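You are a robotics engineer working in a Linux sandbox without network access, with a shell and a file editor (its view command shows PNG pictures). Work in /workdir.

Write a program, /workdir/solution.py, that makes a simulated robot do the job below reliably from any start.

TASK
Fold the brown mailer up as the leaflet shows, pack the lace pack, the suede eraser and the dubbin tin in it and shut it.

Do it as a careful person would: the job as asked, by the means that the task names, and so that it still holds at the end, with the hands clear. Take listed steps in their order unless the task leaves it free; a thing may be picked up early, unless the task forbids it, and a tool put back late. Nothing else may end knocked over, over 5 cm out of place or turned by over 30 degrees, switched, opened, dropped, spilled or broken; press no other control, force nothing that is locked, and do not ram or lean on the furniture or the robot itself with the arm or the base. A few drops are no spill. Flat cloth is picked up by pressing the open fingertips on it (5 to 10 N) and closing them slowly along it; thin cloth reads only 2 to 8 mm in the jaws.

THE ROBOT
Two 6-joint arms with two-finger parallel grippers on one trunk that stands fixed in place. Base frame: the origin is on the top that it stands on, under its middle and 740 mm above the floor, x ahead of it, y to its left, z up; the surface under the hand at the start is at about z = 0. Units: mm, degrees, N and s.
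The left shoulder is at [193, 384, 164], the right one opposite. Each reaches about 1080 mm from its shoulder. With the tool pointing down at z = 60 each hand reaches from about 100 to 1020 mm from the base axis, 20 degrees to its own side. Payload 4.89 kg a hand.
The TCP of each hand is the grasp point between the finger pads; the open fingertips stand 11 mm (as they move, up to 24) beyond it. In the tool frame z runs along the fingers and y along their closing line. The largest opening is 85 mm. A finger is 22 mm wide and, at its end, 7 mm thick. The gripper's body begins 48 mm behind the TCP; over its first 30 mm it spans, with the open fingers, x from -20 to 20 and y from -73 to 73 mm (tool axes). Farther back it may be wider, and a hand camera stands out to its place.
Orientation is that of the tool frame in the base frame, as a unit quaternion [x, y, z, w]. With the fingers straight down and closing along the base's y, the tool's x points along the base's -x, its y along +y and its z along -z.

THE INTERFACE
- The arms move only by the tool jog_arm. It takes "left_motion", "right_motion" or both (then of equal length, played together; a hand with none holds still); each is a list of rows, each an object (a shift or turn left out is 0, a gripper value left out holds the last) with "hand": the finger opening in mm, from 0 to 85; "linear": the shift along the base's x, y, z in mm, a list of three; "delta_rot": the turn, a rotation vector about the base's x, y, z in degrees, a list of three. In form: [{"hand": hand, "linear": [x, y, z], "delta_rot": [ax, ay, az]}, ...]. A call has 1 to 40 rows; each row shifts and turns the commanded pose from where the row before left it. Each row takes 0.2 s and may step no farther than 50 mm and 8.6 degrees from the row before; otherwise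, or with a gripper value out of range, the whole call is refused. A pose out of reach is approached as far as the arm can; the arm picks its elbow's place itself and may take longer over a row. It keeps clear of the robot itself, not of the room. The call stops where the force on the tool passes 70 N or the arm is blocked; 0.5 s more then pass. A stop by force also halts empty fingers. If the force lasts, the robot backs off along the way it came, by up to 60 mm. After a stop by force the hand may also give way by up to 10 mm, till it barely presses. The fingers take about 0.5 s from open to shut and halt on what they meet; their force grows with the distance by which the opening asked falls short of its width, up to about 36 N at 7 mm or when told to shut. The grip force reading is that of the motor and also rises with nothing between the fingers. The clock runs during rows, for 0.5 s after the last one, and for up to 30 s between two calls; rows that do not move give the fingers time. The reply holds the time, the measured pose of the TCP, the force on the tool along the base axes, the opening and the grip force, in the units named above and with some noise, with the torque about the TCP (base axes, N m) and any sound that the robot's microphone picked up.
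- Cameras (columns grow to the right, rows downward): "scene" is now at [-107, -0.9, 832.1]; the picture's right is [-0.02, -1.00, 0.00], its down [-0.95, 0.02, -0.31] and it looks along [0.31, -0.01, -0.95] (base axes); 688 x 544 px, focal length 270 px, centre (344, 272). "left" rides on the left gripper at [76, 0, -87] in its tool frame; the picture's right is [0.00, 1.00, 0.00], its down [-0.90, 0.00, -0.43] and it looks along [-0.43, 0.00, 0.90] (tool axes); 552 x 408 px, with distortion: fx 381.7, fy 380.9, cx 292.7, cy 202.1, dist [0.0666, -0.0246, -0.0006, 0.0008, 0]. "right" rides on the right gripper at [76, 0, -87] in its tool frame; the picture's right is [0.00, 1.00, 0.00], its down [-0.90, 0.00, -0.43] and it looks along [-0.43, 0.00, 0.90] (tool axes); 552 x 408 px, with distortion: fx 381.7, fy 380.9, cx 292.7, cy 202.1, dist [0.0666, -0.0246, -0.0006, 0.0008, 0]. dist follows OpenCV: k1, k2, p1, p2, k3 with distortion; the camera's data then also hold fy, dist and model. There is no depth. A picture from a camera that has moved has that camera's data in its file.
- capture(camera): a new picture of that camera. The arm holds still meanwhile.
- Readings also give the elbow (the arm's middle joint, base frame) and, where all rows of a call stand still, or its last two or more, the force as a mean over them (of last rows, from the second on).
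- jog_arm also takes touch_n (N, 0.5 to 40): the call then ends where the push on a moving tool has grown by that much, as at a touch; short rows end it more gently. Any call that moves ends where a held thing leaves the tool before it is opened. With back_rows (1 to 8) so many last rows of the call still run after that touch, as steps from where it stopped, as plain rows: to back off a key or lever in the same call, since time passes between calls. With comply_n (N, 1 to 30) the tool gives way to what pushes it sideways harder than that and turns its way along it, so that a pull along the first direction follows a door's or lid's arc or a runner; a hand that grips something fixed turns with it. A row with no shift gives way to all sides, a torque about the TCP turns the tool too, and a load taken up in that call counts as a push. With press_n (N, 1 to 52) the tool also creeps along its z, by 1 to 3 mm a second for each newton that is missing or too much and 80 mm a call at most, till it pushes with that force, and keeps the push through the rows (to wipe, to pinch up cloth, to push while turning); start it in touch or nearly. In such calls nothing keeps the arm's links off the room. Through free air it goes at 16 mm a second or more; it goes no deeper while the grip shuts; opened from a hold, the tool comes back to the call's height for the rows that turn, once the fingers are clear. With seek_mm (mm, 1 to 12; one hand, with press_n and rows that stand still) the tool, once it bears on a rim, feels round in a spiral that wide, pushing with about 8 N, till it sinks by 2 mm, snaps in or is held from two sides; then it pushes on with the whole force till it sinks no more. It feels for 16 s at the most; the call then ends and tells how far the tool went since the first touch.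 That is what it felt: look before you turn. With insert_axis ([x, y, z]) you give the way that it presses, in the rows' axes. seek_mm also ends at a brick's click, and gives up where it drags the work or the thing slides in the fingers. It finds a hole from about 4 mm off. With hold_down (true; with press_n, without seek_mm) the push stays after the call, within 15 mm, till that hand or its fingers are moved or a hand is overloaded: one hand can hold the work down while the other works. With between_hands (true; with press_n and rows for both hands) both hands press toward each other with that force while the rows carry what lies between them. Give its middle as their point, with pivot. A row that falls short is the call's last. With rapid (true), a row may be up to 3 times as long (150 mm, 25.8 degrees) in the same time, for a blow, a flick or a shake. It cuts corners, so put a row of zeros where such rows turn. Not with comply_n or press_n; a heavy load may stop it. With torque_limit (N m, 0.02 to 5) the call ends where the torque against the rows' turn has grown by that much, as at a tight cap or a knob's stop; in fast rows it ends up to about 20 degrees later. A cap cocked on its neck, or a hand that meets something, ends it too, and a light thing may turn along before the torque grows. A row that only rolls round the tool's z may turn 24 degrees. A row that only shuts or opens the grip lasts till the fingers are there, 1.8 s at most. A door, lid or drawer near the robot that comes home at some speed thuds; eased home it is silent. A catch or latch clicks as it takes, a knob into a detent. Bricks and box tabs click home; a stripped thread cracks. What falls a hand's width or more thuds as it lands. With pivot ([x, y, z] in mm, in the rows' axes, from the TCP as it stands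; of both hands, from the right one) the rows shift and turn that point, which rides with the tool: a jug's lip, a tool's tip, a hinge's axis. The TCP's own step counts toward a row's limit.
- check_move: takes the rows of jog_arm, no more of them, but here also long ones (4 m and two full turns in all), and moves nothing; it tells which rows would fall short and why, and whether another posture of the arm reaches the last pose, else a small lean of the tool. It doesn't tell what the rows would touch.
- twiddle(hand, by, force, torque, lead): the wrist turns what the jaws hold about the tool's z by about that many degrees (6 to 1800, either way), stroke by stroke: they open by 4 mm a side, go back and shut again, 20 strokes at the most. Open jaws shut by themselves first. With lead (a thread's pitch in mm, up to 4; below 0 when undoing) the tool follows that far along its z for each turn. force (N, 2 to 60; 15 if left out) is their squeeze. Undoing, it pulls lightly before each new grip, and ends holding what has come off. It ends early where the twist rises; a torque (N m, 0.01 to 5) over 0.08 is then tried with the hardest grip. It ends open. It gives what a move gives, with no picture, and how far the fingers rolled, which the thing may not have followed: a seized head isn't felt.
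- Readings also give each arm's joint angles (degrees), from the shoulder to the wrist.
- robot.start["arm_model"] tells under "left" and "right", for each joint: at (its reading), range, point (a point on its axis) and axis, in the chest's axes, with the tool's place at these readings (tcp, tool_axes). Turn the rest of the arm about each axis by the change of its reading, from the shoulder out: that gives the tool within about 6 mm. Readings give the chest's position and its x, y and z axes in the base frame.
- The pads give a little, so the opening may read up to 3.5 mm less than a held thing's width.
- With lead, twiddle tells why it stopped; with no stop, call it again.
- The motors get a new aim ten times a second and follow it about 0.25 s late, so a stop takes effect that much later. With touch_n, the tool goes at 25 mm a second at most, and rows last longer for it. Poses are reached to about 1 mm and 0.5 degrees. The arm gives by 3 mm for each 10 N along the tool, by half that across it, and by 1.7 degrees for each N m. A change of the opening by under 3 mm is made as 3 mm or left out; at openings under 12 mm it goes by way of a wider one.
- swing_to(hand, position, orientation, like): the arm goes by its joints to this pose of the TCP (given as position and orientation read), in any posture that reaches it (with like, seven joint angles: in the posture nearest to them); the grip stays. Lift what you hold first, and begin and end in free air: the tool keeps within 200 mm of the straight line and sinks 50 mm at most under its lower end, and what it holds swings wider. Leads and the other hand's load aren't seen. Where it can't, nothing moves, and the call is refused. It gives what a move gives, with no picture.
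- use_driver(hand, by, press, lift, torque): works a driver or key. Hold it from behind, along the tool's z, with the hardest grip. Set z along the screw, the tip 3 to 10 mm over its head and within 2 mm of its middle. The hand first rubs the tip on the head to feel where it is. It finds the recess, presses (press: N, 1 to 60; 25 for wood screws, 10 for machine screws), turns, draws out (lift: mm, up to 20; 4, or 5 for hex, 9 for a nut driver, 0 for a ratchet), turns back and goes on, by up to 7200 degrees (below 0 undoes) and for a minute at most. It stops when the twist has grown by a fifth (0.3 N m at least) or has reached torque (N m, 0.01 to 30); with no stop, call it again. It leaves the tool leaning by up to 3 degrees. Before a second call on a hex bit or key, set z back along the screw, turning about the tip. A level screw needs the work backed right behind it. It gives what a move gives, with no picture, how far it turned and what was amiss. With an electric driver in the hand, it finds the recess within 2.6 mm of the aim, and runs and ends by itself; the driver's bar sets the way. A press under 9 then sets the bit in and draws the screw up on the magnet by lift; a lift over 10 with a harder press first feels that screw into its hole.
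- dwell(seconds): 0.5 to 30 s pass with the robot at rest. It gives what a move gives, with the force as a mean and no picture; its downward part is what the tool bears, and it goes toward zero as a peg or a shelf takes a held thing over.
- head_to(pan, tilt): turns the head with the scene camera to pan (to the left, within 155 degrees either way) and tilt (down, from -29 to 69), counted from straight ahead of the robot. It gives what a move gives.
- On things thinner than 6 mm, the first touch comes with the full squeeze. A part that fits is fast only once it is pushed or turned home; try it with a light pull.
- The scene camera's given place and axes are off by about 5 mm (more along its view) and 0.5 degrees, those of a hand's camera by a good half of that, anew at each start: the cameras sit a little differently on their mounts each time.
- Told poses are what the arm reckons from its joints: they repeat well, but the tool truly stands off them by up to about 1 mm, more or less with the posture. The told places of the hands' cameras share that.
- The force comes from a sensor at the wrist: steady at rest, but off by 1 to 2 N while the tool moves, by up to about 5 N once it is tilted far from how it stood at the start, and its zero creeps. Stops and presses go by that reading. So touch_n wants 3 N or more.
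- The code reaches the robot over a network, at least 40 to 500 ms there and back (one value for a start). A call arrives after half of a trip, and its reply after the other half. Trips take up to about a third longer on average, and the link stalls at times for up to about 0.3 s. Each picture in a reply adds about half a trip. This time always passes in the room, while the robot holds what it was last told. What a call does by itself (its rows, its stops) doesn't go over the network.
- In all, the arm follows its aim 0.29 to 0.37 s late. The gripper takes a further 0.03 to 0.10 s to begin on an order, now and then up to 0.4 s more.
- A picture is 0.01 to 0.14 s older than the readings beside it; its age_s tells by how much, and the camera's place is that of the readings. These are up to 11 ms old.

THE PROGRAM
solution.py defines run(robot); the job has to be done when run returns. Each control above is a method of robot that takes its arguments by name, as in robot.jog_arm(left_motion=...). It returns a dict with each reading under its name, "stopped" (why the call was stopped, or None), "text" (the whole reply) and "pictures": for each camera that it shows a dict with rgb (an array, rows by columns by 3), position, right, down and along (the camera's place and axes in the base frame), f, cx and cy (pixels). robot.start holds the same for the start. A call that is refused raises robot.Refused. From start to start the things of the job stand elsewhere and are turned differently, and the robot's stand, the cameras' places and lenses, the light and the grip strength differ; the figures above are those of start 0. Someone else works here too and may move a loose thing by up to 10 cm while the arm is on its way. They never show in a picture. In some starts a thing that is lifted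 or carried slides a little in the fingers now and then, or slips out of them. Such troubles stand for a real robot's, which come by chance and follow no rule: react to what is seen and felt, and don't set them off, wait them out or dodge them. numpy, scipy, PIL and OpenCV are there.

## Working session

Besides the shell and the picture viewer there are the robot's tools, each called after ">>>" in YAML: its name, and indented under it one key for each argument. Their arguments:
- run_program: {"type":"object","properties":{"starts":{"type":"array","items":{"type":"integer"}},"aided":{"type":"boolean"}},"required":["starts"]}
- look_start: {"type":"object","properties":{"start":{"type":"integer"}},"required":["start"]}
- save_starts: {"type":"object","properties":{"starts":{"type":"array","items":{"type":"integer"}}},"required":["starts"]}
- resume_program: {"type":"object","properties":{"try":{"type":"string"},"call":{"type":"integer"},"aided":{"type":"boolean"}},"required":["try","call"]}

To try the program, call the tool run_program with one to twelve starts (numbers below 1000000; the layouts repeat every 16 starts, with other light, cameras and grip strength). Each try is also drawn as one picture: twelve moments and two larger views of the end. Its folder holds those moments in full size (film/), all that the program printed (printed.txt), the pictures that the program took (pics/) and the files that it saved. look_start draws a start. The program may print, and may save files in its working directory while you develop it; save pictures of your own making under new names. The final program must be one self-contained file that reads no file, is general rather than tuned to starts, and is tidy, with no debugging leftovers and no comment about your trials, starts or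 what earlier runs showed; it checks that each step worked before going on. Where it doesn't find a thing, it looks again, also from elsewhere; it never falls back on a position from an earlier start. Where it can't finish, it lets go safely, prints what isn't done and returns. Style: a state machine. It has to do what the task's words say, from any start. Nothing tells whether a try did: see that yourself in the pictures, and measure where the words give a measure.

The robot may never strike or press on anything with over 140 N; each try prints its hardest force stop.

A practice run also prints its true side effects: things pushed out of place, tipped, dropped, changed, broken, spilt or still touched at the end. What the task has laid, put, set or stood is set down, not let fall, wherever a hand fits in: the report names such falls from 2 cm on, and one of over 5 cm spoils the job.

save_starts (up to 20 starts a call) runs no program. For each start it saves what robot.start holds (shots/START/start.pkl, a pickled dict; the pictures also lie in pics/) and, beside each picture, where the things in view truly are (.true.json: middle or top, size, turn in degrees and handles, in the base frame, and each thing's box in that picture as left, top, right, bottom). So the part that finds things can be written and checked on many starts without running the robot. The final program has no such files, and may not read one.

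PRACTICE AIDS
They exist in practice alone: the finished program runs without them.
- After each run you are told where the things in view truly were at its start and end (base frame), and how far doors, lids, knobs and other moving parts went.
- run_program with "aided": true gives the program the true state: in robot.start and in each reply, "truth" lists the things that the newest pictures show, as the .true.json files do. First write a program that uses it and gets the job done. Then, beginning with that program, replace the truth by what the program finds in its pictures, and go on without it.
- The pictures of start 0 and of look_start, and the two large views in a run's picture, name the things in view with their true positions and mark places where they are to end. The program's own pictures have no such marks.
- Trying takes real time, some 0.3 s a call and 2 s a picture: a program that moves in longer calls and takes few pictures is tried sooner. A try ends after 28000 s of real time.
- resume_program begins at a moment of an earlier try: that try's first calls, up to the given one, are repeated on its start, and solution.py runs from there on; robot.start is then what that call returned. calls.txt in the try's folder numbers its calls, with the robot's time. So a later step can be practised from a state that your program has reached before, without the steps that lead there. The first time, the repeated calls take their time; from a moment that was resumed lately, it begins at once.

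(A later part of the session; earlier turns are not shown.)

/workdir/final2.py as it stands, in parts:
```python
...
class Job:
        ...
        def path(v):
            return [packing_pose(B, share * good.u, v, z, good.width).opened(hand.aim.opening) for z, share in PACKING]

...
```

```bash
cd /workdir && sed -n 1,470p solution.py
```

```text
"""Fold the mailer, pack the three goods and shut the lid.

The job is a state machine: each state works one stroke with both hands, then the right hand's
camera measures the mailer, and the state is left only when its goal is seen or heard to hold.
"""
import re
from collections import Counter, namedtuple

import cv2
import numpy as np
from scipy.spatial.transform import Rotation

X, Y, Z = np.eye(3)
LEFT, RIGHT = -1, 1
HIGH, LOW = 290.0, 95.0
BUMP = 30.0


class Failed(Exception):
    """A stroke did not go as planned."""


# ---------------------------------------------------------------- poses

def vec(*values):
    return np.array(values, float)


def unit(v):
    return v / np.linalg.norm(v)


def cosd(degrees):
    return np.cos(np.radians(degrees))


def sind(degrees):
    return np.sin(np.radians(degrees))


def spin(degrees):
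    """Matrix of a rotation vector."""
    return Rotation.from_rotvec(degrees, degrees=True).as_matrix()


def bearing(azimuth, tilt=90):
    """Unit vector that leans from the vertical by tilt toward an azimuth."""
    return vec(cosd(azimuth) * sind(tilt), sind(azimuth) * sind(tilt), cosd(tilt))


def fingertip(opening):
    """How far the fingertips stand beyond the TCP."""
    return np.interp(opening, [0, 20, 40, 60, 85], [23.8, 23.9, 22.5, 18.9, 10.8])


def between(knots, count):
    """The knots of a path with count points on each leg."""
    return [point for a, b in zip(knots, knots[1:]) for point in np.linspace(a, b, count + 1)[1:]]


class Pose(namedtuple('Pose', 'point axes offset opening')):
    """A point of the tool (offset, in tool axes) at a place, with the jaws' opening."""

    @property
    def tcp(self):
        return self.point - self.axes @ self.offset

    def shifted(self, shift):
        return self._replace(point=self.point + shift)

    def backed(self, distance):
        return self.shifted(-distance * self.axes[:, 2])

    def at_height(self, z):
        return self.shifted((z - self.point[2]) * Z)

    def opened(self, opening):
        return self._replace(opening=opening)

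    def turned(self, centre, axis, degrees):
        turn = spin(axis * degrees)
        return self._replace(point=centre + turn @ (self.point - centre), axes=turn @ self.axes)


class Frame:
    """A frame on the table; side LEFT mirrors it, so one stroke serves both sides."""

    def __init__(self, x, y, yaw, z=0.0, side=RIGHT):
        self.x, self.y, self.yaw, self.z = x, y, yaw, z
        self.origin = vec(x, y, z)
        self.axes = np.column_stack([side * bearing(yaw), bearing(yaw + 90), Z])

    def mirrored(self, side):
        return Frame(self.x, self.y, self.yaw, self.z, side)

    def point(self, u, v, z):
        return self.origin + self.axes @ vec(u, v, z)

    def way(self, u, v, z):
        return self.axes @ vec(u, v, z)

    def local(self, point):
        return (point - self.origin) @ self.axes

    def near(self, other, distance, degrees=180):
        return np.linalg.norm(self.origin - other.origin) < distance and abs(self.yaw - other.yaw) < degrees

    def tool(self, tip, camera, lean=(0, 0), lead=0.0, opening=0.0):
        """Fingertip at tip, wrist leaning (azimuth, tilt), camera toward an azimuth.

        lead moves the reference point along the tool's x, to an edge of the fingertip."""
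        z = -self.axes @ bearing(*lean)
        x = self.axes @ bearing(camera)
        x = unit(x - z * (x @ z))
        return Pose(self.point(*tip), np.column_stack([x, np.cross(z, x), z]),
                    vec(lead, 0, fingertip(opening)), opening)

    def against(self, spot, normal, camera, lean=(0, 0)):
        """Shut fingertip touching a spot on a face that has this outward normal."""
        pose, normal = self.tool(spot, camera, lean), self.way(*normal)
        return pose.shifted(normal * (np.abs(normal @ pose.axes[:, :2]) @ [11, 7]))


BASE = Frame(0, 0, 0)


# ---------------------------------------------------------------- hands

class Link:
    """The robot, its newest readings and the clicks that it has heard."""

    def __init__(self, robot):
        self.robot, self.reading, self.clicks = robot, robot.start, 0

    def call(self, control, **arguments):
        try:
            self.reading = getattr(self.robot, control)(**arguments)
        except self.robot.Refused as refusal:
            raise Failed(f'the robot refused a move: {refusal}')
        self.clicks += self.reading['text'].count('click')
        return self.reading['stopped']


class Hand:
    """One arm, moved along lists of poses."""

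    def __init__(self, link, side):
        self.link, self.name = link, 'left' if side == LEFT else 'right'
        self.home = BASE.tool((350, 240 if side == LEFT else -340, HIGH), -110 * side)
        self.lowest = HIGH if side == LEFT else 130
        self.aim = self.measured(self.home).opened(float(self.read('opening')))

    def read(self, what):
        return np.array(self.link.reading[f'{self.name}_{what}'], float)

    def measured(self, like):
        """The pose that the arm reports, referred to the same tool point as like."""
        axes = Rotation.from_quat(self.read('orientation')).as_matrix()
        return like._replace(point=self.read('position') + axes @ like.offset, axes=axes)

    def raised(self, pose):
        """The pose at the height of travel, which for the right hand sinks under the left arm."""
        return pose.at_height(max(pose.point[2], np.interp(pose.point[1], [130, 220], [HIGH, self.lowest])))

    def holds(self):
        """Whether something keeps the jaws apart; wide open ones are only splayed by a push."""
        return self.aim.opening < min(self.read('opening') - 1.5, 60)

    def track(self, poses, step, turn):
        """Poses on the way through the given ones, one for each row."""
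        track, last = [], self.aim
        for pose in poses:
            start = last.tcp + last.axes @ pose.offset
            twist = Rotation.from_matrix(pose.axes @ last.axes.T).as_rotvec(degrees=True)
            count = int(max(np.linalg.norm(pose.point - start) / step, np.linalg.norm(twist) / turn)) + 1
            track += [Pose(start + share * (pose.point - start), spin(twist * share) @ last.axes, pose.offset,
                           last.opening + share * (pose.opening - last.opening))
                      for share in np.arange(1, count + 1) / count]
            last = pose
        return track

    def rows(self, track):
        return [{'linear': (pose.tcp - last.tcp).tolist(),
                 'delta_rot': Rotation.from_matrix(pose.axes @ last.axes.T).as_rotvec(degrees=True).tolist(),
                 'hand': float(np.clip(pose.opening, 0, 85))}
                for last, pose in zip([self.aim] + track, track)]

    def jog(self, rows, **options):
        return self.link.call('jog_arm', **{self.name + '_motion': rows}, **options)

    def move(self, *poses, step=44.0, turn=8.0, holding=False, **options):
        """Follow the poses, step mm a row. Card that leaves the jaws matters only when holding."""
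        track = self.track(poses, step, turn)
        while track:
            part, track = track[:40], track[40:]
            stopped = self.jog(self.rows(part), **options)
            if not stopped:
                self.aim = part[-1]
                continue
            row = re.search(r'row (\d+)', stopped)
            done = int(np.clip(int(row.group(1)), 1, len(part))) if row else len(part)
            self.aim = self.measured(part[done - 1])
            if 'left the tool' not in stopped:
                raise Failed(f'a move {stopped}')
            if holding and not self.holds():
                raise Failed(f'the {self.name} hand lost its hold')
            track = self.track(part[done:] + track or part[-1:], step, turn)

    def fly(self, *poses, **options):
        """Move through free air and check that the arm got there; what it falls short, it goes by touch."""
        goal = poses[-1]
        for _ in range(3):
            self.move(*poses, **options)
            self.aim, poses, options = self.measured(goal), [goal], {**options, 'touch_n': BUMP}
            if np.linalg.norm(self.aim.point - goal.point) < 1.2:
                return
        if np.linalg.norm(self.aim.point - goal.point) > 4:
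            raise Failed(f'the {self.name} arm cannot reach {goal.point.round()}')

    def reach(self, *poses):
        """Travel above everything and come down to the first pose; low among the walls, go by touch."""
        start, end = self.raised(self.aim), self.raised(poses[0])
        passes_shoulder = (start.point[1] - 440) * (end.point[1] - 440) < 0
        detour = [self.home.shifted(vec(40, 200, 10))] if passes_shoulder else []
        if poses[-1].point[2] > LOW:
            self.fly(start, *detour, end, *poses)
        else:
            self.fly(start, *detour, end, poses[0].at_height(max(poses[0].point[2], LOW)))
            self.fly(*poses, step=5, touch_n=BUMP)

    def grip(self, opening):
        """Set the jaws, wait for them and return what they read."""
        self.jog([{'hand': opening}] * 4)
        self.aim = self.aim.opened(opening)
        return float(self.read('opening'))

    def pinch(self, pose, opening, approach=0):
        """Come astride one sheet of card and shut the jaws on it."""
        self.reach(pose.opened(opening).backed(approach), pose.opened(opening))
        if not 1.5 < self.grip(0) < 8:
            raise Failed('there is no card between the jaws')

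    def withdraw(self):
        """Let go of the card, and draw the fingers straight back."""
        if self.raised(self.aim).point[2] < self.aim.point[2] + 10:
            return
        if self.holds():
            self.grip(min(float(self.read('opening')) + 22, 85))
        self.move(self.aim.backed(20), step=10)
        self.move(self.aim.backed(25), self.raised(self.aim.backed(25)))

    def park(self):
        """Clear the way for the other hand."""
        self.withdraw()
        if np.linalg.norm(self.aim.point - self.home.point) > 20:
            self.reach(self.home)

    def feel(self, pose, force=3.0, step=1.0, missed=None):
        """Move toward the pose till the tool touches; missed is the complaint if it does not."""
        touched = self.jog(self.rows(self.track([pose], step, 8.0)[:40]), touch_n=force)
        self.aim = self.measured(pose)
        if touched and 'as much as was asked' not in touched:
            raise Failed(f'a move {touched}')
        if missed and not touched:
            raise Failed(missed)
        return touched

    def land(self, pose, force=3.0, above=12):
        """Come down till the fingertips touch, near the pose."""
        self.reach(pose.shifted(above * Z))
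        self.feel(pose.shifted(-8 * Z), force, missed='there is nothing under the fingers')

    def bear(self, force):
        """Press down on what the fingertips touch, and keep the push."""
        self.jog([{}] * 6, press_n=force, hold_down=True, insert_axis=[0, 0, -1])
        self.aim = self.measured(self.aim)

    def hold(self, pose, force):
        """Come down on the card and keep it pressed to the table."""
        self.land(pose, 4)
        self.bear(force)

    def drag(self, pose, shift, above=12):
        """Draw what lies under the fingertip along; the fingertip slips by a fifth of the way."""
        self.land(pose, above=above)
        down = self.aim.shifted(-2 * Z)
        self.move(down, down, down.shifted(1.25 * shift), step=5)

    def catch_edge(self, pose, way, force):
        """From beside a cut edge, press the fingertip on it so that friction can lift it."""
        if pose.point[2] < 3:
            self.land(pose.at_height(0))
            self.move(self.aim.shifted(0.35 * Z))
        else:
            self.reach(pose)
        idle = self.read('wrist_force')
        self.feel(self.aim.shifted(23 * way), step=0.7, missed='the edge of the card is not there')
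        for _ in range(6):
            lack = force + (self.read('wrist_force') - idle) @ way
            if lack < 1:
                break
            self.move(self.aim.shifted(way * np.clip(0.4 * lack, 0.8, 2.5)), step=1)
        return self.aim


# ---------------------------------------------------------------- paths
# In a mailer's frame u runs to the right and v toward the lid, from the middle of the floor.

FLAT_PLACE = Frame(210, -115, -85)
FRONT_PLACE = Frame(278, -80, -72)
EAR_PLACES = {RIGHT: Frame(282, -77, -76), LEFT: Frame(295, -85, -93)}
SIDE_PLACES = {LEFT: Frame(295, -85, -93), RIGHT: Frame(290, 10, -85)}
BOX_PLACE = Frame(315, -20, -82)
AWAY_PLACE = Frame(315, -100, -82)
SPARE_PLACE = Frame(225, 115, -90)
LEFT_ASIDE = BASE.tool((110, 760, 440), 180)
RIGHT_ARM_BASE = vec(60, -420)

SIDE_HOOK = [(264, 4, 0, 0), (256, 4, 0, 0), (243, 46, 0, 0), (221, 80, 8, 0)]
SIDE_RAISE = [(168, 108, 25, 40), (118, 122, 35, 85), (80, 125, 35, 85), (58, 119, 35, 85), (42, 103, 35, 80)]
SIDE_ABOVE = [(130, 135, 40, 60)]
SIDE_REGRIP = [(130, 72, 40, 60), (106, 72, 40, 60), (92, 86, 40, 60), (64, 86, 38, 60)]
SIDE_ROLL = [(34, 80, 35, 68), (40, 56, 20, 53), (56, 36, 5, 35), (59, 21, 0, 32)]
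SIDE_SQUEEZE = [(25, 21), (19, 21), (14, 21), (11, 21), (10, 20), (9, 18.5), (8, 17), (7, 15.5), (6, 15.5), (5, 15.5),
                (4, 15.5)]
FLAP_CREASE = [(-3, 3), (-15, 30), (-28, 60), (-38, 85), (-42, 105)]
FLAP_GATHER = [(-8, 25, 24, 80), (0, 52, 24, 80), (8, 75, 24, 80), (10, 95, 22, 70), (10, 110, 20, 52),
               (10, 120, 20, 38.8), (30, 120, 0, 38.8), (47, 120, -17, 38.8), (64, 120, -34, 38.8)]
PACKING = [(98, 0), (66, 0), (55, 0.25), (45, 0.52), (36, 0.78), (28, 1)]
LID_PUSH = [(64, 36, -34, 38.8), (68, 36, -5, 62), (78, 30, 0, 62), (86, 25, 0, 62), (90, 25, 0, 62)]


def on_wall(end, angle, along, out=0.0):
    """(v, z) of a point of the front (-1) or back (1) wall, out from its middle plane."""
    return end * (51.5 + along * cosd(angle) + out * sind(angle)), 1.6 + along * sind(angle) - out * cosd(angle)


def on_lid(lid, flap, along, out=0.0):
    """(v, z) of a point along the flap from its crease (below 0: along the lid), out from its outside."""
    angle = lid + flap * (along > 0)
    return (vec(51.5, 77.1) + 99.5 * vec(-sind(lid), cosd(lid)) + along * vec(-sind(angle), cosd(angle))
            + (out + 1.6) * vec(cosd(angle), sind(angle)))


def within_reach(M, pose):
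    """The right hand's pose, shifted to the mailer's left where the wrist would be too near the arm's base."""
    room = np.linalg.norm(pose.backed(266).point[:2] - RIGHT_ARM_BASE)
    return pose.shifted(M.way(min(room - 275, 0), 0, 0))


def floor_hold_pose(M):
    return within_reach(M, M.tool((40, -8, 7), -130, (-130, 18), opening=70))


def floor_drag_pose(M):
    return within_reach(M, M.tool((20, -10, 3.2), 0, (-120, 20)))


def panel_hold_pose(M):
    return M.tool((158, 0, 3.2), 20, (20, 28), lead=11)


def side_hold_pose(M):
    return M.tool((92.3, 10, 78), 0, (0, 25))


def front_pinch_pose(M, u=50, lean=12):
    return M.tool((u, -51.5, 42), 0, (0, lean))


def flap_pinch_pose(M, angle, u=0, lean=0):
    """Jaws on the tuck flap, with the back wall and the lid standing at this angle."""
    return M.tool((u, 51.5, 206), 0, (0, lean)).turned(M.point(0, 51.5, 1.6), np.cross(M.way(0, 1, 0), Z), angle - 90)


def chain_hook_pose(M, angle):
    """Finger behind the far end of the tuck flap."""
    camera, tilt = np.interp(angle, [40, 72], [0, 70]), np.interp(angle, [40, 50, 72], [0, 8, 34])
    return M.against((10, *on_wall(1, angle, 241)), (0, 1, 0), camera, (90, tilt)).backed(-24)


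def back_push_pose(M, angle):
    along = np.interp(angle, [76, 82, 90, 100], [190, 150, 105, 58])
    tilt = np.interp(angle, [90, 100, 150], [36, 33, 0])
    return M.against((10, *on_wall(1, angle, along, 1.6)), (0, sind(angle), -cosd(angle)), 70, (90, tilt))


def front_hook_pose(M, angle, below=14):
    v, z = on_wall(-1, angle, 75.5, 1.6)
    return M.tool((-30, v, max(z - below, 2)), -90, lead=-11)


def front_push_pose(M, angle):
    lean = -90, np.interp(angle, [110, 150], [0, 10])
    return M.against((-30, *on_wall(-1, angle, 58, 1.6)), (0, -sind(angle), -cosd(angle)), -90, lean)


def ear_spot(end, angle, along, height):
    spot = (85 + along * cosd(angle) + 1.6 * sind(angle),
            end * (51.5 - along * sind(angle) + 1.6 * cosd(angle)), height)
    return spot, (sind(angle), end * cosd(angle), 0)


def back_ear_pose(M, angle):
    """Finger low on the ear, from the side, with the gripper passing round and under the lid's wing."""
    return M.against(*ear_spot(1, angle, np.interp(angle, [20, 70], [39, 33]), 16), -10, (-9, 46.5))


def ear_tuck_pose(M, angle):
    return M.against(*ear_spot(1, angle, 30, 52), -90, (-90, 28))


def front_ear_pose(M, angle):
    return M.against(*ear_spot(-1, angle, 30, 48), 0)


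def side_pose(M, u, z, lean, opening):
    """Jaws across the side wall, the inner finger's tip at (u, z)."""
    centre = (u + opening / 2 * cosd(lean), -16, z - opening / 2 * sind(lean))
    return M.tool(centre, -90, (0, lean), opening=opening)


def wing_pose(M, angle):
    spot = (77.5 + 40 * cosd(angle) + 1.6 * sind(angle), 51.5 - 40 * sind(angle) + 1.6 * cosd(angle), 125)
    lean = np.interp(angle, [40, 100, 170], [10, -55, -62]), np.interp(angle, [100, 170], [20, 32])
    return M.against(spot, (sind(angle), cosd(angle), 0), -90, lean)


def crease_pose(M, lid, flap):
    """Jaws on the tuck flap, pointing at its crease."""
    return M.tool((42, *on_lid(lid, flap, 30, -1.6)), 0, (-90, lid + flap))


def jaws_across(M, tip, finger, lean, opening):
    """Jaws across the lid with the front (-1) or the rear (1) finger's tip at (v, z); lean is backward."""
    v, z = tip - finger * opening / 2 * vec(cosd(lean), -sind(lean))
    return M.tool((20, v, z), 0, (90, lean), opening=opening)


def gather_pose(M, lid, flap, lean, opening):
    return jaws_across(M, on_lid(lid, flap, 36), -1, lean, opening)


def lid_pose(M, lid, behind, lean, opening):
    return jaws_across(M, on_lid(lid, 0, -behind), 1, lean, opening)


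def carry_pose(place, z, opening):
    """Jaws across a good whose length runs along the place's u."""
    return place.tool((0, 0, z), 0, (0, 12), opening=opening)


def packing_pose(B, u, v, z, opening):
    """Fingertips in the box, rolled so that the wrist stays over its middle."""
    pose = B.tool((u, v, z), -90, (-90, 12), opening=opening)
    return pose.turned(pose.point, B.way(0, 1, 0), -u / 2)


def view_pose(eye, target, below):
    """The hand's camera at eye, looking at target, with the picture's lower side toward below."""
    along = unit(target - eye)
    down = unit(below - along * (below @ along))
    x, z = -0.903 * down - 0.429 * along, -0.429 * down + 0.903 * along
    axes = np.column_stack([unit(x), np.cross(down, along), unit(z)])
    tip = vec(0, 0, fingertip(85))
    return Pose(eye + axes @ (tip - vec(76, 0, -87)), axes, tip, 85.0)


# ---------------------------------------------------------------- shapes
```

```bash
cd /workdir && sed -n 858,1338p solution.py
```

```text
class Job:
    """The strokes, and the states that run them."""

    def __init__(self, robot):
        self.link = Link(robot)
        self.left, self.right = Hand(self.link, LEFT), Hand(self.link, RIGHT)
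        self.hands = {LEFT: self.left, RIGHT: self.right}
        self.eye = Eye(self.right)
        self.doubled, self.locked, self.lid_down = set(), set(), False
        self.attempts, self.attempt, self.nudges = Counter(), 0, Counter()

    @property
    def box(self):
        return self.eye.box

    def folded(self, crease, least, side=0):
        return self.eye.shape[crease, side] >= least

    def stowed(self, good):
        """Whether a good is in the box, and as clear of the walls as it will come."""
        place = self.eye.in_box(good)
        return bool(place) and (self.nudges[good.name] >= 4 or not stowage_fault(good, place).any())

    def tucked_in(self):
        """Whether the lid is nearly down, with nothing of it sticking out."""
        return self.folded('lid', 65) and self.folded('flap', 75)

    def phases(self):
        """The states in their order. Within a phase, a goal that comes undone is worked at again."""
        def ears(side):
            return State(f'fold the {self.hands[side].name} ears in', lambda: self.fold_ears(side),
                         lambda: self.folded('back ear', 45, side) and self.folded('front ear', 82, side), 3)

        def roll(side):
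            return State(f'start the {self.hands[side].name} wall', lambda: self.roll(side),
                         lambda: self.folded('outer', 13, side), 4)

        def place(side):
            return State(f'set the {self.hands[side].name} wall within reach',
                         lambda: self.take_front(-side, SIDE_PLACES[side]),
                         lambda: side in self.locked or self.box.near(SIDE_PLACES[side], 25, 8), 4)

        def lock(side):
            return State(f'lock the {self.hands[side].name} wall', lambda: self.fold_side(side),
                         lambda: side in self.locked, 7)

        def pack(good):
            return State(f'pack the {good.name}', lambda: self.pack(good), lambda: self.stowed(good), 9)

        def wing(side):
            return State(f'fold the {self.hands[side].name} wing', lambda: self.fold_wing(side),
                         lambda: self.folded('wing', 87, side) or self.folded('lid', 25), 3)

        ready = State('set the box ready', self.set_ready, lambda: self.box.near(BOX_PLACE, 12, 4), 7)
        return [
            [State('find the mailer', self.survey, lambda: self.eye.found, 3)],
            [State('lift the lid off the table', self.raise_lid, lambda: self.folded('back', 18), 10)],
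            [State('make room round the mailer', self.shift, lambda: self.box.near(FLAT_PLACE, 10, 5), 10)],
            [State('raise the lid', self.raise_lid, lambda: self.folded('back', 27), 6),
             State('fold the back wall', self.crease_back, lambda: self.folded('back', 70), 3)],
            [State('move the mailer out', self.carry, lambda: self.box.near(FRONT_PLACE, 18, 6), 5)],
            [State('raise the front wall', self.raise_front, lambda: self.folded('front', 14), 10),
             State('fold the front wall', self.crease_front, lambda: self.folded('front', 74), 3)],
            [ears(RIGHT), ears(LEFT), roll(LEFT), place(LEFT), lock(LEFT)],
            [State('tuck the right back ear in', self.tuck_ear, lambda: self.folded('back ear', 78, RIGHT), 3),
             roll(RIGHT), place(RIGHT), lock(RIGHT)],
            [ready],
            [*map(pack, GOODS), ready],
            [wing(LEFT), wing(RIGHT),
             State('fold the tuck flap', self.crease_flap,
                   lambda: self.folded('flap', 35) or self.folded('lid', 25), 3),
             State('tuck the lid in', self.tuck_lid, self.tucked_in, 2),
             State('press the lid home', self.press_lid, lambda: self.lid_down, 3)],
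        ]

    def work(self, state):
        """One stroke of a state, and a look at what it did."""
        self.attempt = self.attempts[state.aim]
        if self.attempt == state.tries:
            raise Failed(f'{state.tries} tries to {state.aim} were not enough')
        self.attempts[state.aim] += 1
        for action in (state.stroke, self.clear):
            try:
                action()
            except Failed as failure:
                print(f'Trying to {state.aim}: {failure}.')
        self.clear()
        if self.eye.found:
            self.eye.look()

    def clear(self):
        """Take both hands off the mailer."""
        self.right.withdraw()
        if np.linalg.norm(self.left.aim.point - LEFT_ASIDE.point) > 5:
            self.left.park()

    # -- holding and moving the mailer

    def take_front(self, side, goal=None, **grip):
        """Pinch the front wall with that side's hand and slide the mailer to the goal."""
        hand = self.hands[side]
        self.hands[-side].park()
        hand.pinch(front_pinch_pose(self.box.mirrored(side), **grip), 44)
        if goal:
            self.slide(side, goal, **grip)

    def slide(self, side, goal, **grip):
        hand, there = self.hands[side], front_pinch_pose(goal.mirrored(side), **grip)
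        hand.fly(hand.aim.shifted(2 * Z), there.shifted(2 * Z), there, step=10, turn=3, holding=True)
        self.eye.expect_at(goal)

    def take_flap(self, **grip):
        self.right.pinch(flap_pinch_pose(self.box, self.eye.shape[BACK], **grip), 85, 60)

    def stand_back_wall(self, **grip):
        """Stand the back wall upright by the tuck flap, which the right hand has taken."""
        self.right.move(*[flap_pinch_pose(self.box, a, **grip) for a in np.linspace(self.eye.shape[BACK], 90, 8)],
                        step=8, turn=3, holding=True)

    def shift(self):
        B = self.box
        if B.near(FLAT_PLACE, 10):
            self.turn(FLAT_PLACE.yaw)
        else:
            self.right.drag(floor_drag_pose(B), FLAT_PLACE.origin - B.origin)
            self.eye.expect_at(Frame(FLAT_PLACE.x, FLAT_PLACE.y, B.yaw))

    def turn(self, yaw):
        """Pin the floor with one finger and push the lid round it with the other."""
        B, side = self.box, LEFT if yaw < self.box.yaw else RIGHT
        pusher, pin = self.hands[side], self.hands[-side]
        v, z = on_wall(1, self.eye.shape[BACK], 190)

        def spot(heading, gap=0):
            return Frame(B.x, B.y, heading, side=side).tool((72.5 + gap, v, z - 14), 0, lead=-11)

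        pusher.park()
        pin.hold(B.mirrored(-side).tool((0, 0, 3.2), 0), 4)
        pusher.reach(spot(B.yaw, 25))
        beyond = yaw + 2.5 * side
        pusher.move(*[spot(heading) for heading in np.linspace(B.yaw, beyond, 12)], spot(beyond, 25), step=6)
        pusher.park()
        self.eye.expect_at(Frame(B.x, B.y, yaw))

    def carry(self):
        self.take_flap()
        self.stand_back_wall()
        there = flap_pinch_pose(FRONT_PLACE, 90)
        self.right.move(self.right.aim.shifted(8 * Z), there.shifted(8 * Z), step=8, turn=3, holding=True)
        self.eye.expect_at(FRONT_PLACE)
        self.right.feel(there.shifted(-8 * Z))

    def set_ready(self):
        self.take_front(LEFT, BOX_PLACE)

    # -- folding

    def survey(self):
        self.eye.survey(vec(*[(200, -85), (260, -200), (260, 40)][self.attempt], 0))

    def raise_lid(self):
        """Lift the back wall, the lid and the flap as one, by friction on the flap's side edge.

        The finger feeds inward as the blank creeps away under its push, and eases off where the card stands stiffer.
        It stops before the flap meets the holder's wrist, which is sooner for a blank that is turned to the right."""
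        M, angle = self.box.mirrored(LEFT), self.eye.shape[BACK]
        self.right.hold(floor_hold_pose(self.box), 50)
        v, z = on_wall(1, angle, 196.5)
        start = M.local(self.left.catch_edge(M.tool((85, v, z - 8), 0, lead=-11), M.way(-1, 0, 0), 7).point)

        def arc(a):
            way = vec(*on_wall(1, a, 193.5, 1.3)) - on_wall(1, angle, 193.5, 1.3)
            feed = np.interp(a - angle, [0, 8, 25, 55], [0, 2.5, 4.5, 4.9]) - np.interp(a, [55, 90], [0, 2])
            return M.tool(start + vec(-feed, *way), 0, (0, np.interp(a, [15, 60], [0, 14])), lead=-11)

        top = np.interp(self.box.yaw, [-122, -105, -90], [72, 84, 90])
        self.eye.expect(BACK, 0.65 * top - 30)
        self.left.move(*map(arc, np.arange(angle, top + 1, 2)), *map(arc, np.arange(top - 2, top / 2 - 3, -2)))
        self.left.move(self.left.aim.shifted(M.way(30, 0, 0)), step=5)
        self.left.fly(self.left.aim.shifted(M.way(60, 0, 60)))
        self.left.park()

    def crease_back(self):
        """Push the back wall far over, so that it springs back to upright."""
        B, hand, angle = self.box, self.right, self.eye.shape[BACK]
        hand.park()
        self.left.hold(panel_hold_pose(B.mirrored(LEFT)), 45)
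        hand.reach(chain_hook_pose(B, angle).shifted(B.way(0, 18, 0)))
        self.expect_wall('back', 82)
        hand.move(*[chain_hook_pose(B, a) for a in np.linspace(angle, 72, 8)], step=12)
        hand.move(*[back_push_pose(B, a) for a in np.arange(76, 145, 4)], step=10)
        self.press(hand, 28 + 4 * self.attempt)
        hand.move(*[back_push_pose(B, a) for a in np.arange(140, 99, -4)], step=8)
        behind = back_push_pose(B, 100)
        hand.move(behind.shifted(B.way(0, 35, 0)), behind.shifted(B.way(0, 70, 30)), step=8)
        hand.fly(hand.raised(hand.aim.shifted(B.way(0, 20, 0))))

    def expect_wall(self, wall, angle):
        """Pushing a wall far over bends its ears back a little."""
        self.eye.expect((wall, 0), angle)
        for side in self.hands:
            self.eye.expect((wall + ' ear', side), -15)

    def press(self, hand, force):
        hand.bear(force)
        hand.bear(force)
        hand.move(hand.aim.shifted(10 * Z), step=10)

    def raise_front(self):
        """Lift the front wall by friction on its edge."""
        B, angle = self.box, self.eye.shape[FRONT]
        self.right.hold(B.tool((35, -18, 3.2), 0, (0, 10), lead=11), 45)
        v, z = on_wall(-1, angle, 75.5)
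        start = self.left.catch_edge(B.tool((-35, v - 11, z - 8), -90, lead=-11), B.way(0, 1, 0), 17)

        def arc(a):
            way = vec(*on_wall(-1, a, 75.5, 1.6)) - on_wall(-1, angle, 75.5, 1.6)
            return start.shifted(B.way(0, *way) + B.way(0, -3, -10) * np.interp(a, [20, 45], [0, 1]))

        self.eye.expect(FRONT, 25)
        self.left.move(*map(arc, np.arange(angle, 61, 2)), step=4)
        self.left.move(self.left.aim.shifted(B.way(0, -45, -25)), step=5)
        self.left.park()

    def crease_front(self):
        """Push the front wall far over, so that it springs back to upright."""
        B, hand, angle = self.box, self.right, self.eye.shape[FRONT]
        hand.park()
        self.left.hold(panel_hold_pose(B.mirrored(LEFT)), 45)
        hand.reach(front_hook_pose(B, angle).shifted(B.way(0, -12, 0)))
        self.expect_wall('front', 86)
        hand.move(*[front_hook_pose(B, a) for a in np.arange(angle, 75, 4)], step=6)
        hand.move(*[front_push_pose(B, a) for a in np.linspace(90, 144, 13)], step=7)
        self.press(hand, 31 + 3 * self.attempt)
        hand.move(*[front_push_pose(B, a) for a in np.linspace(140, 90, 12)], front_hook_pose(B, 70), step=8)
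        hand.fly(hand.raised(hand.aim))

    def fold_ears(self, side):
        self.take_front(-side, EAR_PLACES[side])
        hand, M = self.hands[side], self.box.mirrored(side)
        if not self.folded('back ear', 45, side):
            start = back_ear_pose(M, -22).shifted(M.way(0, 9, 0))
            hand.reach(start.shifted(M.way(70, 0, 50)), start)
            self.eye.expect(('back ear', side), 66)
            hand.move(*[back_ear_pose(M, a) for a in between([-20, 135, 40], 20)], step=10)
            hand.fly(hand.aim.shifted(M.way(50, -10, 40)))
        if not self.folded('front ear', 78, side):
            hand.reach(front_ear_pose(M, -45))
            self.eye.expect(('front ear', side), 88)
            for swing in ([-45, 90, 168], [168, 75]):
                hand.move(*[front_ear_pose(M, a) for a in between(swing, 13)], step=8)
        hand.park()
        if side == RIGHT:
            self.slide(LEFT, EAR_PLACES[LEFT])

    def tuck_ear(self):
        """Once the back wall is locked upright, an ear that sticks out would jam the side wall under it."""
        self.take_front(LEFT, SIDE_PLACES[RIGHT])
        B, hand = self.box, self.right
        start = ear_tuck_pose(B, 30)
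        hand.reach(start.backed(70), start)
        self.eye.expect(('back ear', RIGHT), 88)
        for swing in ([30, 100, 170], [170, 75]):
            hand.move(*[ear_tuck_pose(B, a) for a in between(swing, 13)], step=8)
        hand.park()

    def roll(self, side):
        """Tip the mailer onto a side wall, so that the table starts its crease."""
        self.take_front(-side, SIDE_PLACES[side])
        hand, M = self.hands[-side], self.box.mirrored(side)
        home, crease, axis = hand.aim, M.point(88, 0, 1.6), np.cross(Z, M.way(1, 0, 0))
        self.eye.expect(('outer', side), 25)
        swing = [home.turned(crease, axis, a).shifted(min(a / 5, 1.5) * Z) for a in between([0, 60, 0], 20)]
        hand.move(*swing[:-5], holding=True)
        hand.fly(*swing[-5:], holding=True, touch_n=BUMP)

    def fold_side(self, side):
        """Roll a side wall up and over the ears.

        The first wall needs the back wall held upright, but only once it is hooked: the back ear would press it flat.
        A wall whose tab has not clicked stays up or springs back half way, and is gathered from there."""
        hand, M, shape = self.hands[side], self.box.mirrored(side), self.eye.shape
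        curled = side in self.doubled or shape['top', side] + shape['inner', side] > 60
        begun = self.folded('outer', 30 if curled else 70, side)
        hook, sweep = (SIDE_ABOVE, SIDE_REGRIP) if begun else (SIDE_HOOK, SIDE_RAISE)
        if side == LEFT:
            self.take_flap(u=35, lean=8)
        else:
            self.take_front(LEFT)
        hand.reach(side_pose(M, *hook[0]))
        self.doubled.discard(side)
        for crease, angle in (('outer', 48), ('top', 55), ('inner', 52), ('wing', 0)):
            self.eye.expect((crease, side), angle)
        hand.move(*[side_pose(M, *knot) for knot in hook[1:]], step=7, turn=4)
        if side == LEFT:
            self.stand_back_wall(u=35, lean=8)
        hand.move(*[side_pose(M, *knot) for knot in sweep + SIDE_ROLL], step=7, turn=4)
        if hand.read('opening') > 45:
            raise Failed('the wall is stuck between the jaws')
        self.latch(side)
        hand.park()

    def latch(self, side):
        """Squeeze the doubled wall slowly, so that its tab finds the slot, and press it down till it clicks."""
        hand, M, clicks = self.hands[side], self.box.mirrored(side), self.link.clicks
        for opening, z in SIDE_SQUEEZE:
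            hand.aim = hand.aim.opened(opening)
            hand.move(*[side_pose(M, 89.5 - (max(opening + 1, 9.5) + opening) / 2, z, 0, opening)] * 4, step=3)
            if opening <= 7 and hand.read('opening') < 10:
                break
        if hand.read('grasp_force') > 3:
            self.doubled.add(side)
        hand.grip(22)
        top = M.tool((85, -12, 80), -90)
        hand.move(hand.aim.at_height(100), top.at_height(100), step=20)
        if hand.feel(top.shifted(-8 * Z)):
            hand.bear(15)
        if self.link.clicks > clicks:
            self.note_locked(side)

    def note_locked(self, side):
        self.locked.add(side)
        for crease, angle in (('back ear', 90), ('front ear', 90), ('outer', 90), ('top', 88), ('inner', 90)):
            self.eye.settle((crease, side), angle)
        for crease in (BACK, FRONT):
            self.eye.settle(crease, 87 + 1.5 * len(self.locked))

    def fold_wing(self, side):
        self.take_front(-side, u=38, lean=8)
        hand, M = self.hands[side], self.box.mirrored(side)
        hand.reach(wing_pose(M, -25))
        self.eye.expect(('wing', side), 90)
        for swing in ([-25, 80, 185], [185, 70]):
            hand.move(*[wing_pose(M, a) for a in between(swing, 14)], step=10)
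        hand.park()

    def crease_flap(self):
        self.take_front(LEFT, u=38, lean=8)
        B, hand = self.box, self.right
        hand.pinch(crease_pose(B, *FLAP_CREASE[0]), 70)
        self.eye.expect(LID, -6)
        self.eye.expect(FLAP, 47)
        knots = between(FLAP_CREASE, 8) + between([FLAP_CREASE[-1], (5, 45)], 16)
        hand.move(*[crease_pose(B, *knot) for knot in knots], step=8, turn=4, holding=True)
        hand.park()
        self.left.grip(25)
        self.left.move(self.left.aim.shifted(B.way(0, -3, 45)), step=20)
        self.left.move(self.left.aim.shifted(B.way(0, -40, 10)))

    def tuck_lid(self):
        """Gather flap and lid between the jaws, swing them into the box and push the lid down."""
        B, hand = self.box, self.right
        hand.park()
        self.left.hold(side_hold_pose(B.mirrored(LEFT)), 22)
        hand.reach(gather_pose(B, *FLAP_GATHER[0]))
        for crease in (LID, FLAP, ('wing', LEFT), ('wing', RIGHT)):
            self.eye.expect(crease, 90)
        hand.move(*[gather_pose(B, *knot) for knot in between(FLAP_GATHER, 6)], step=6, turn=4)
        hand.move(*[lid_pose(B, *knot) for knot in between(LID_PUSH, 6)], step=6, turn=4)
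        hand.bear(10)
        hand.park()

    def press_lid(self):
        """Feel whether the lid lies within the rim, and press on it if it does not."""
        hand = self.right
        hand.reach(self.box.tool((0, -35, 108), 0))
        hand.feel(hand.aim.at_height(70), missed='the lid is not there')
        self.lid_down = hand.aim.point[2] < 78
        if not self.lid_down:
            hand.bear(12 + 6 * self.attempt)

    # -- packing

    def pack(self, good):
        place = self.eye.in_box(good)
        if not any(self.box.near(station, 30, 12) for station in (BOX_PLACE, AWAY_PLACE)):
            self.set_ready()
        elif place:
            self.nudge(good, place)
        else:
            self.fetch(good)

    def fetch(self, good):
        """Bring a good to the box; where it lies too near the box to be grasped, draw the box away first."""
        self.left.reach(LEFT_ASIDE)
        place = self.eye.find(good)
        if place.near(self.box, 150) and not self.box.near(AWAY_PLACE, 30):
            self.take_front(LEFT, AWAY_PLACE)
            return
        try:
            self.pick(good, place)
            self.put(good)
        except Failed:
            self.set_aside(good)
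            raise

    def pick(self, good, seen):
        hand = self.right
        hand.reach(carry_pose(seen, 120, 85))
        place = self.eye.follow(good, seen)
        astride = carry_pose(place, 0, good.width + 13)
        hand.fly(astride.at_height(34))
        calm = hand.read('torque')
        hand.feel(astride.at_height(-2), 4, missed='there is nothing under the fingers')
        if hand.aim.point[2] > 11:
            hand.move(hand.aim.shifted(-2 * Z))
            self.draw_clear(good, place, np.sign((calm - hand.read('torque')) @ place.way(1, 0, 0)))
            raise Failed(f'there is no room for the fingers beside the {good.name}')
        hand.move(carry_pose(place, hand.aim.point[2] + 3.5, good.width).opened(astride.opening))
        if abs(hand.grip(good.width - 8) - good.width) > 5:
            hand.grip(astride.opening)
            raise Failed(f'the {good.name} is not between the jaws')
        hand.move(hand.aim.at_height(45), step=12, holding=True)

    def draw_clear(self, good, place, side):
        """Slide a good toward its free side, unless the finger met it because it has been moved."""
        self.right.move(self.right.aim.at_height(60))
        if self.eye.follow(good, place).near(place, 5):
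            self.right.drag(carry_pose(place, 21, 0), place.way(0, 14 * side, 0))

    def put(self, good):
        """Carry a good low to the box, over its rim and down to its place on the floor."""
        B, hand = self.box, self.right

        def path(v):
            return [packing_pose(B, share * good.u, v, z, good.width).opened(hand.aim.opening) for z, share in PACKING]

        above = path(good.v)[0]
        beside = above.shifted(B.way(-150, -50, 0))
        hand.move(beside.at_height(45), beside, above, step=25, holding=True)
        v = good.v - self.eye.overhang(good) @ B.way(0, 1, 0)
        hand.move(path(v)[0], holding=True)
        if hand.feel(path(v)[1], 4, step=3):
            raise Failed(f'the {good.name} meets the rim')
        hand.move(*path(v)[2:], step=8, holding=True)
        hand.feel(path(v)[-1].at_height(0), 3.5, step=1.5)
        if not hand.holds():
            raise Failed(f'the {good.name} has slipped out')
        hand.grip(good.width + 6)
        self.eye.contents[good.name] = Frame(good.u, good.v, 90)
        hand.move(*path(v)[:0:-1], step=12)
        hand.fly(hand.aim.shifted(B.way(0, -15, 0)).at_height(120), hand.raised(hand.aim.shifted(B.way(0, -25, 0))))

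    def set_aside(self, good):
        """Set what the jaws still hold down on the table beside the box."""
        hand = self.right
        if hand.holds():
            spare = carry_pose(SPARE_PLACE, 100, good.width).opened(hand.aim.opening)
            hand.move(hand.aim.at_height(100), spare, spare.at_height(35), step=20)
            hand.feel(spare.at_height(-2), 3.5, step=1.5)
            hand.grip(good.width + 14)

    def nudge(self, good, place):
        """Hold the box down and draw a good that lies in it, perhaps on another, clear of the walls."""
        B, fault = self.box, stowage_fault(good, place)
        self.nudges[good.name] += 1
        self.right.park()
        self.left.hold(side_hold_pose(B.mirrored(LEFT)), 15)
        self.right.drag(packing_pose(B, place.x, place.y, 20, 0), B.way(*(fault + np.sign(fault) * (4, 2.5)), 0), 28)


def run(robot):
    job = Job(robot)
    phases = job.phases()
    try:
        while phases:
            waiting = [state for state in phases[0] if not state.reached()]
            if waiting:
                job.work(waiting[0])
            else:
                phases.pop(0)
    except Failed as failure:
        print(f'Stopping: {failure}.')
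        print('Not done: ' + ', '.join(state.aim for phase in [waiting] + phases[1:] for state in phase) + '.')
    try:
        job.clear()
        job.right.park()
    except Failed as failure:
        print(f'Could not clear the hands: {failure}.')
```

```bash
cd /workdir && python3 - <<'E'
from PIL import Image, ImageDraw
import glob,os
fs=sorted(glob.glob('runs/078_start237/film/*.png'))
W=Image.new('RGB',(4*400,3*360))
for i,f in enumerate(fs):
    im=Image.open(f).crop((260,70,460,250)).resize((400,360),Image.LANCZOS)
    ImageDraw.Draw(im).text((4,4),os.path.basename(f),fill='red')
    W.paste(im,((i%4)*400,(i//4)*360))
W.save('tmp/leaf237.png')
E
ls; ls tmp | head -80; cat mk.sh
```

```text
__pycache__
build.sh
dev
final1.py
final2.py
mk.sh
pics
runs
shots
solution.py
src
src_ctx10a
src_ctx11a
src_ctx11b
src_ctx11c
src_ctx5
src_ctx7a
src_ctx8a
src_ctx9a
src_final1
src_final2
start0
tmp
a.png
b.png
c.png
c1.py
k1.py
k2.py
k3.py
k4.py
leaf237.png
m.png
m225.png
o.png
o1.txt
o2.txt
packed.png
packed_.py
r1.py
r2.py
r225_020.pkl
r225_060.pkl
r225_071.pkl
r225_091.pkl
r225_117.pkl
r225_128.pkl
r225_158.pkl
r225_183.pkl
r225_214.pkl
r225_238.pkl
r225_257.pkl
r225_277.pkl
r3.py
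s1.py
s2.py
s3.py
s4.py
sc0.png
sc1.png
sc2.png
sc3.png
t1.py
t2.py
#!/bin/sh
cd /workdir && cat src/a_core.py src/b_paths.py src/c_sight.py src/d_job.py > solution.py
for f in "$@"; do cat dev/$f.py >> solution.py; done
python3 -m py_compile solution.py
```

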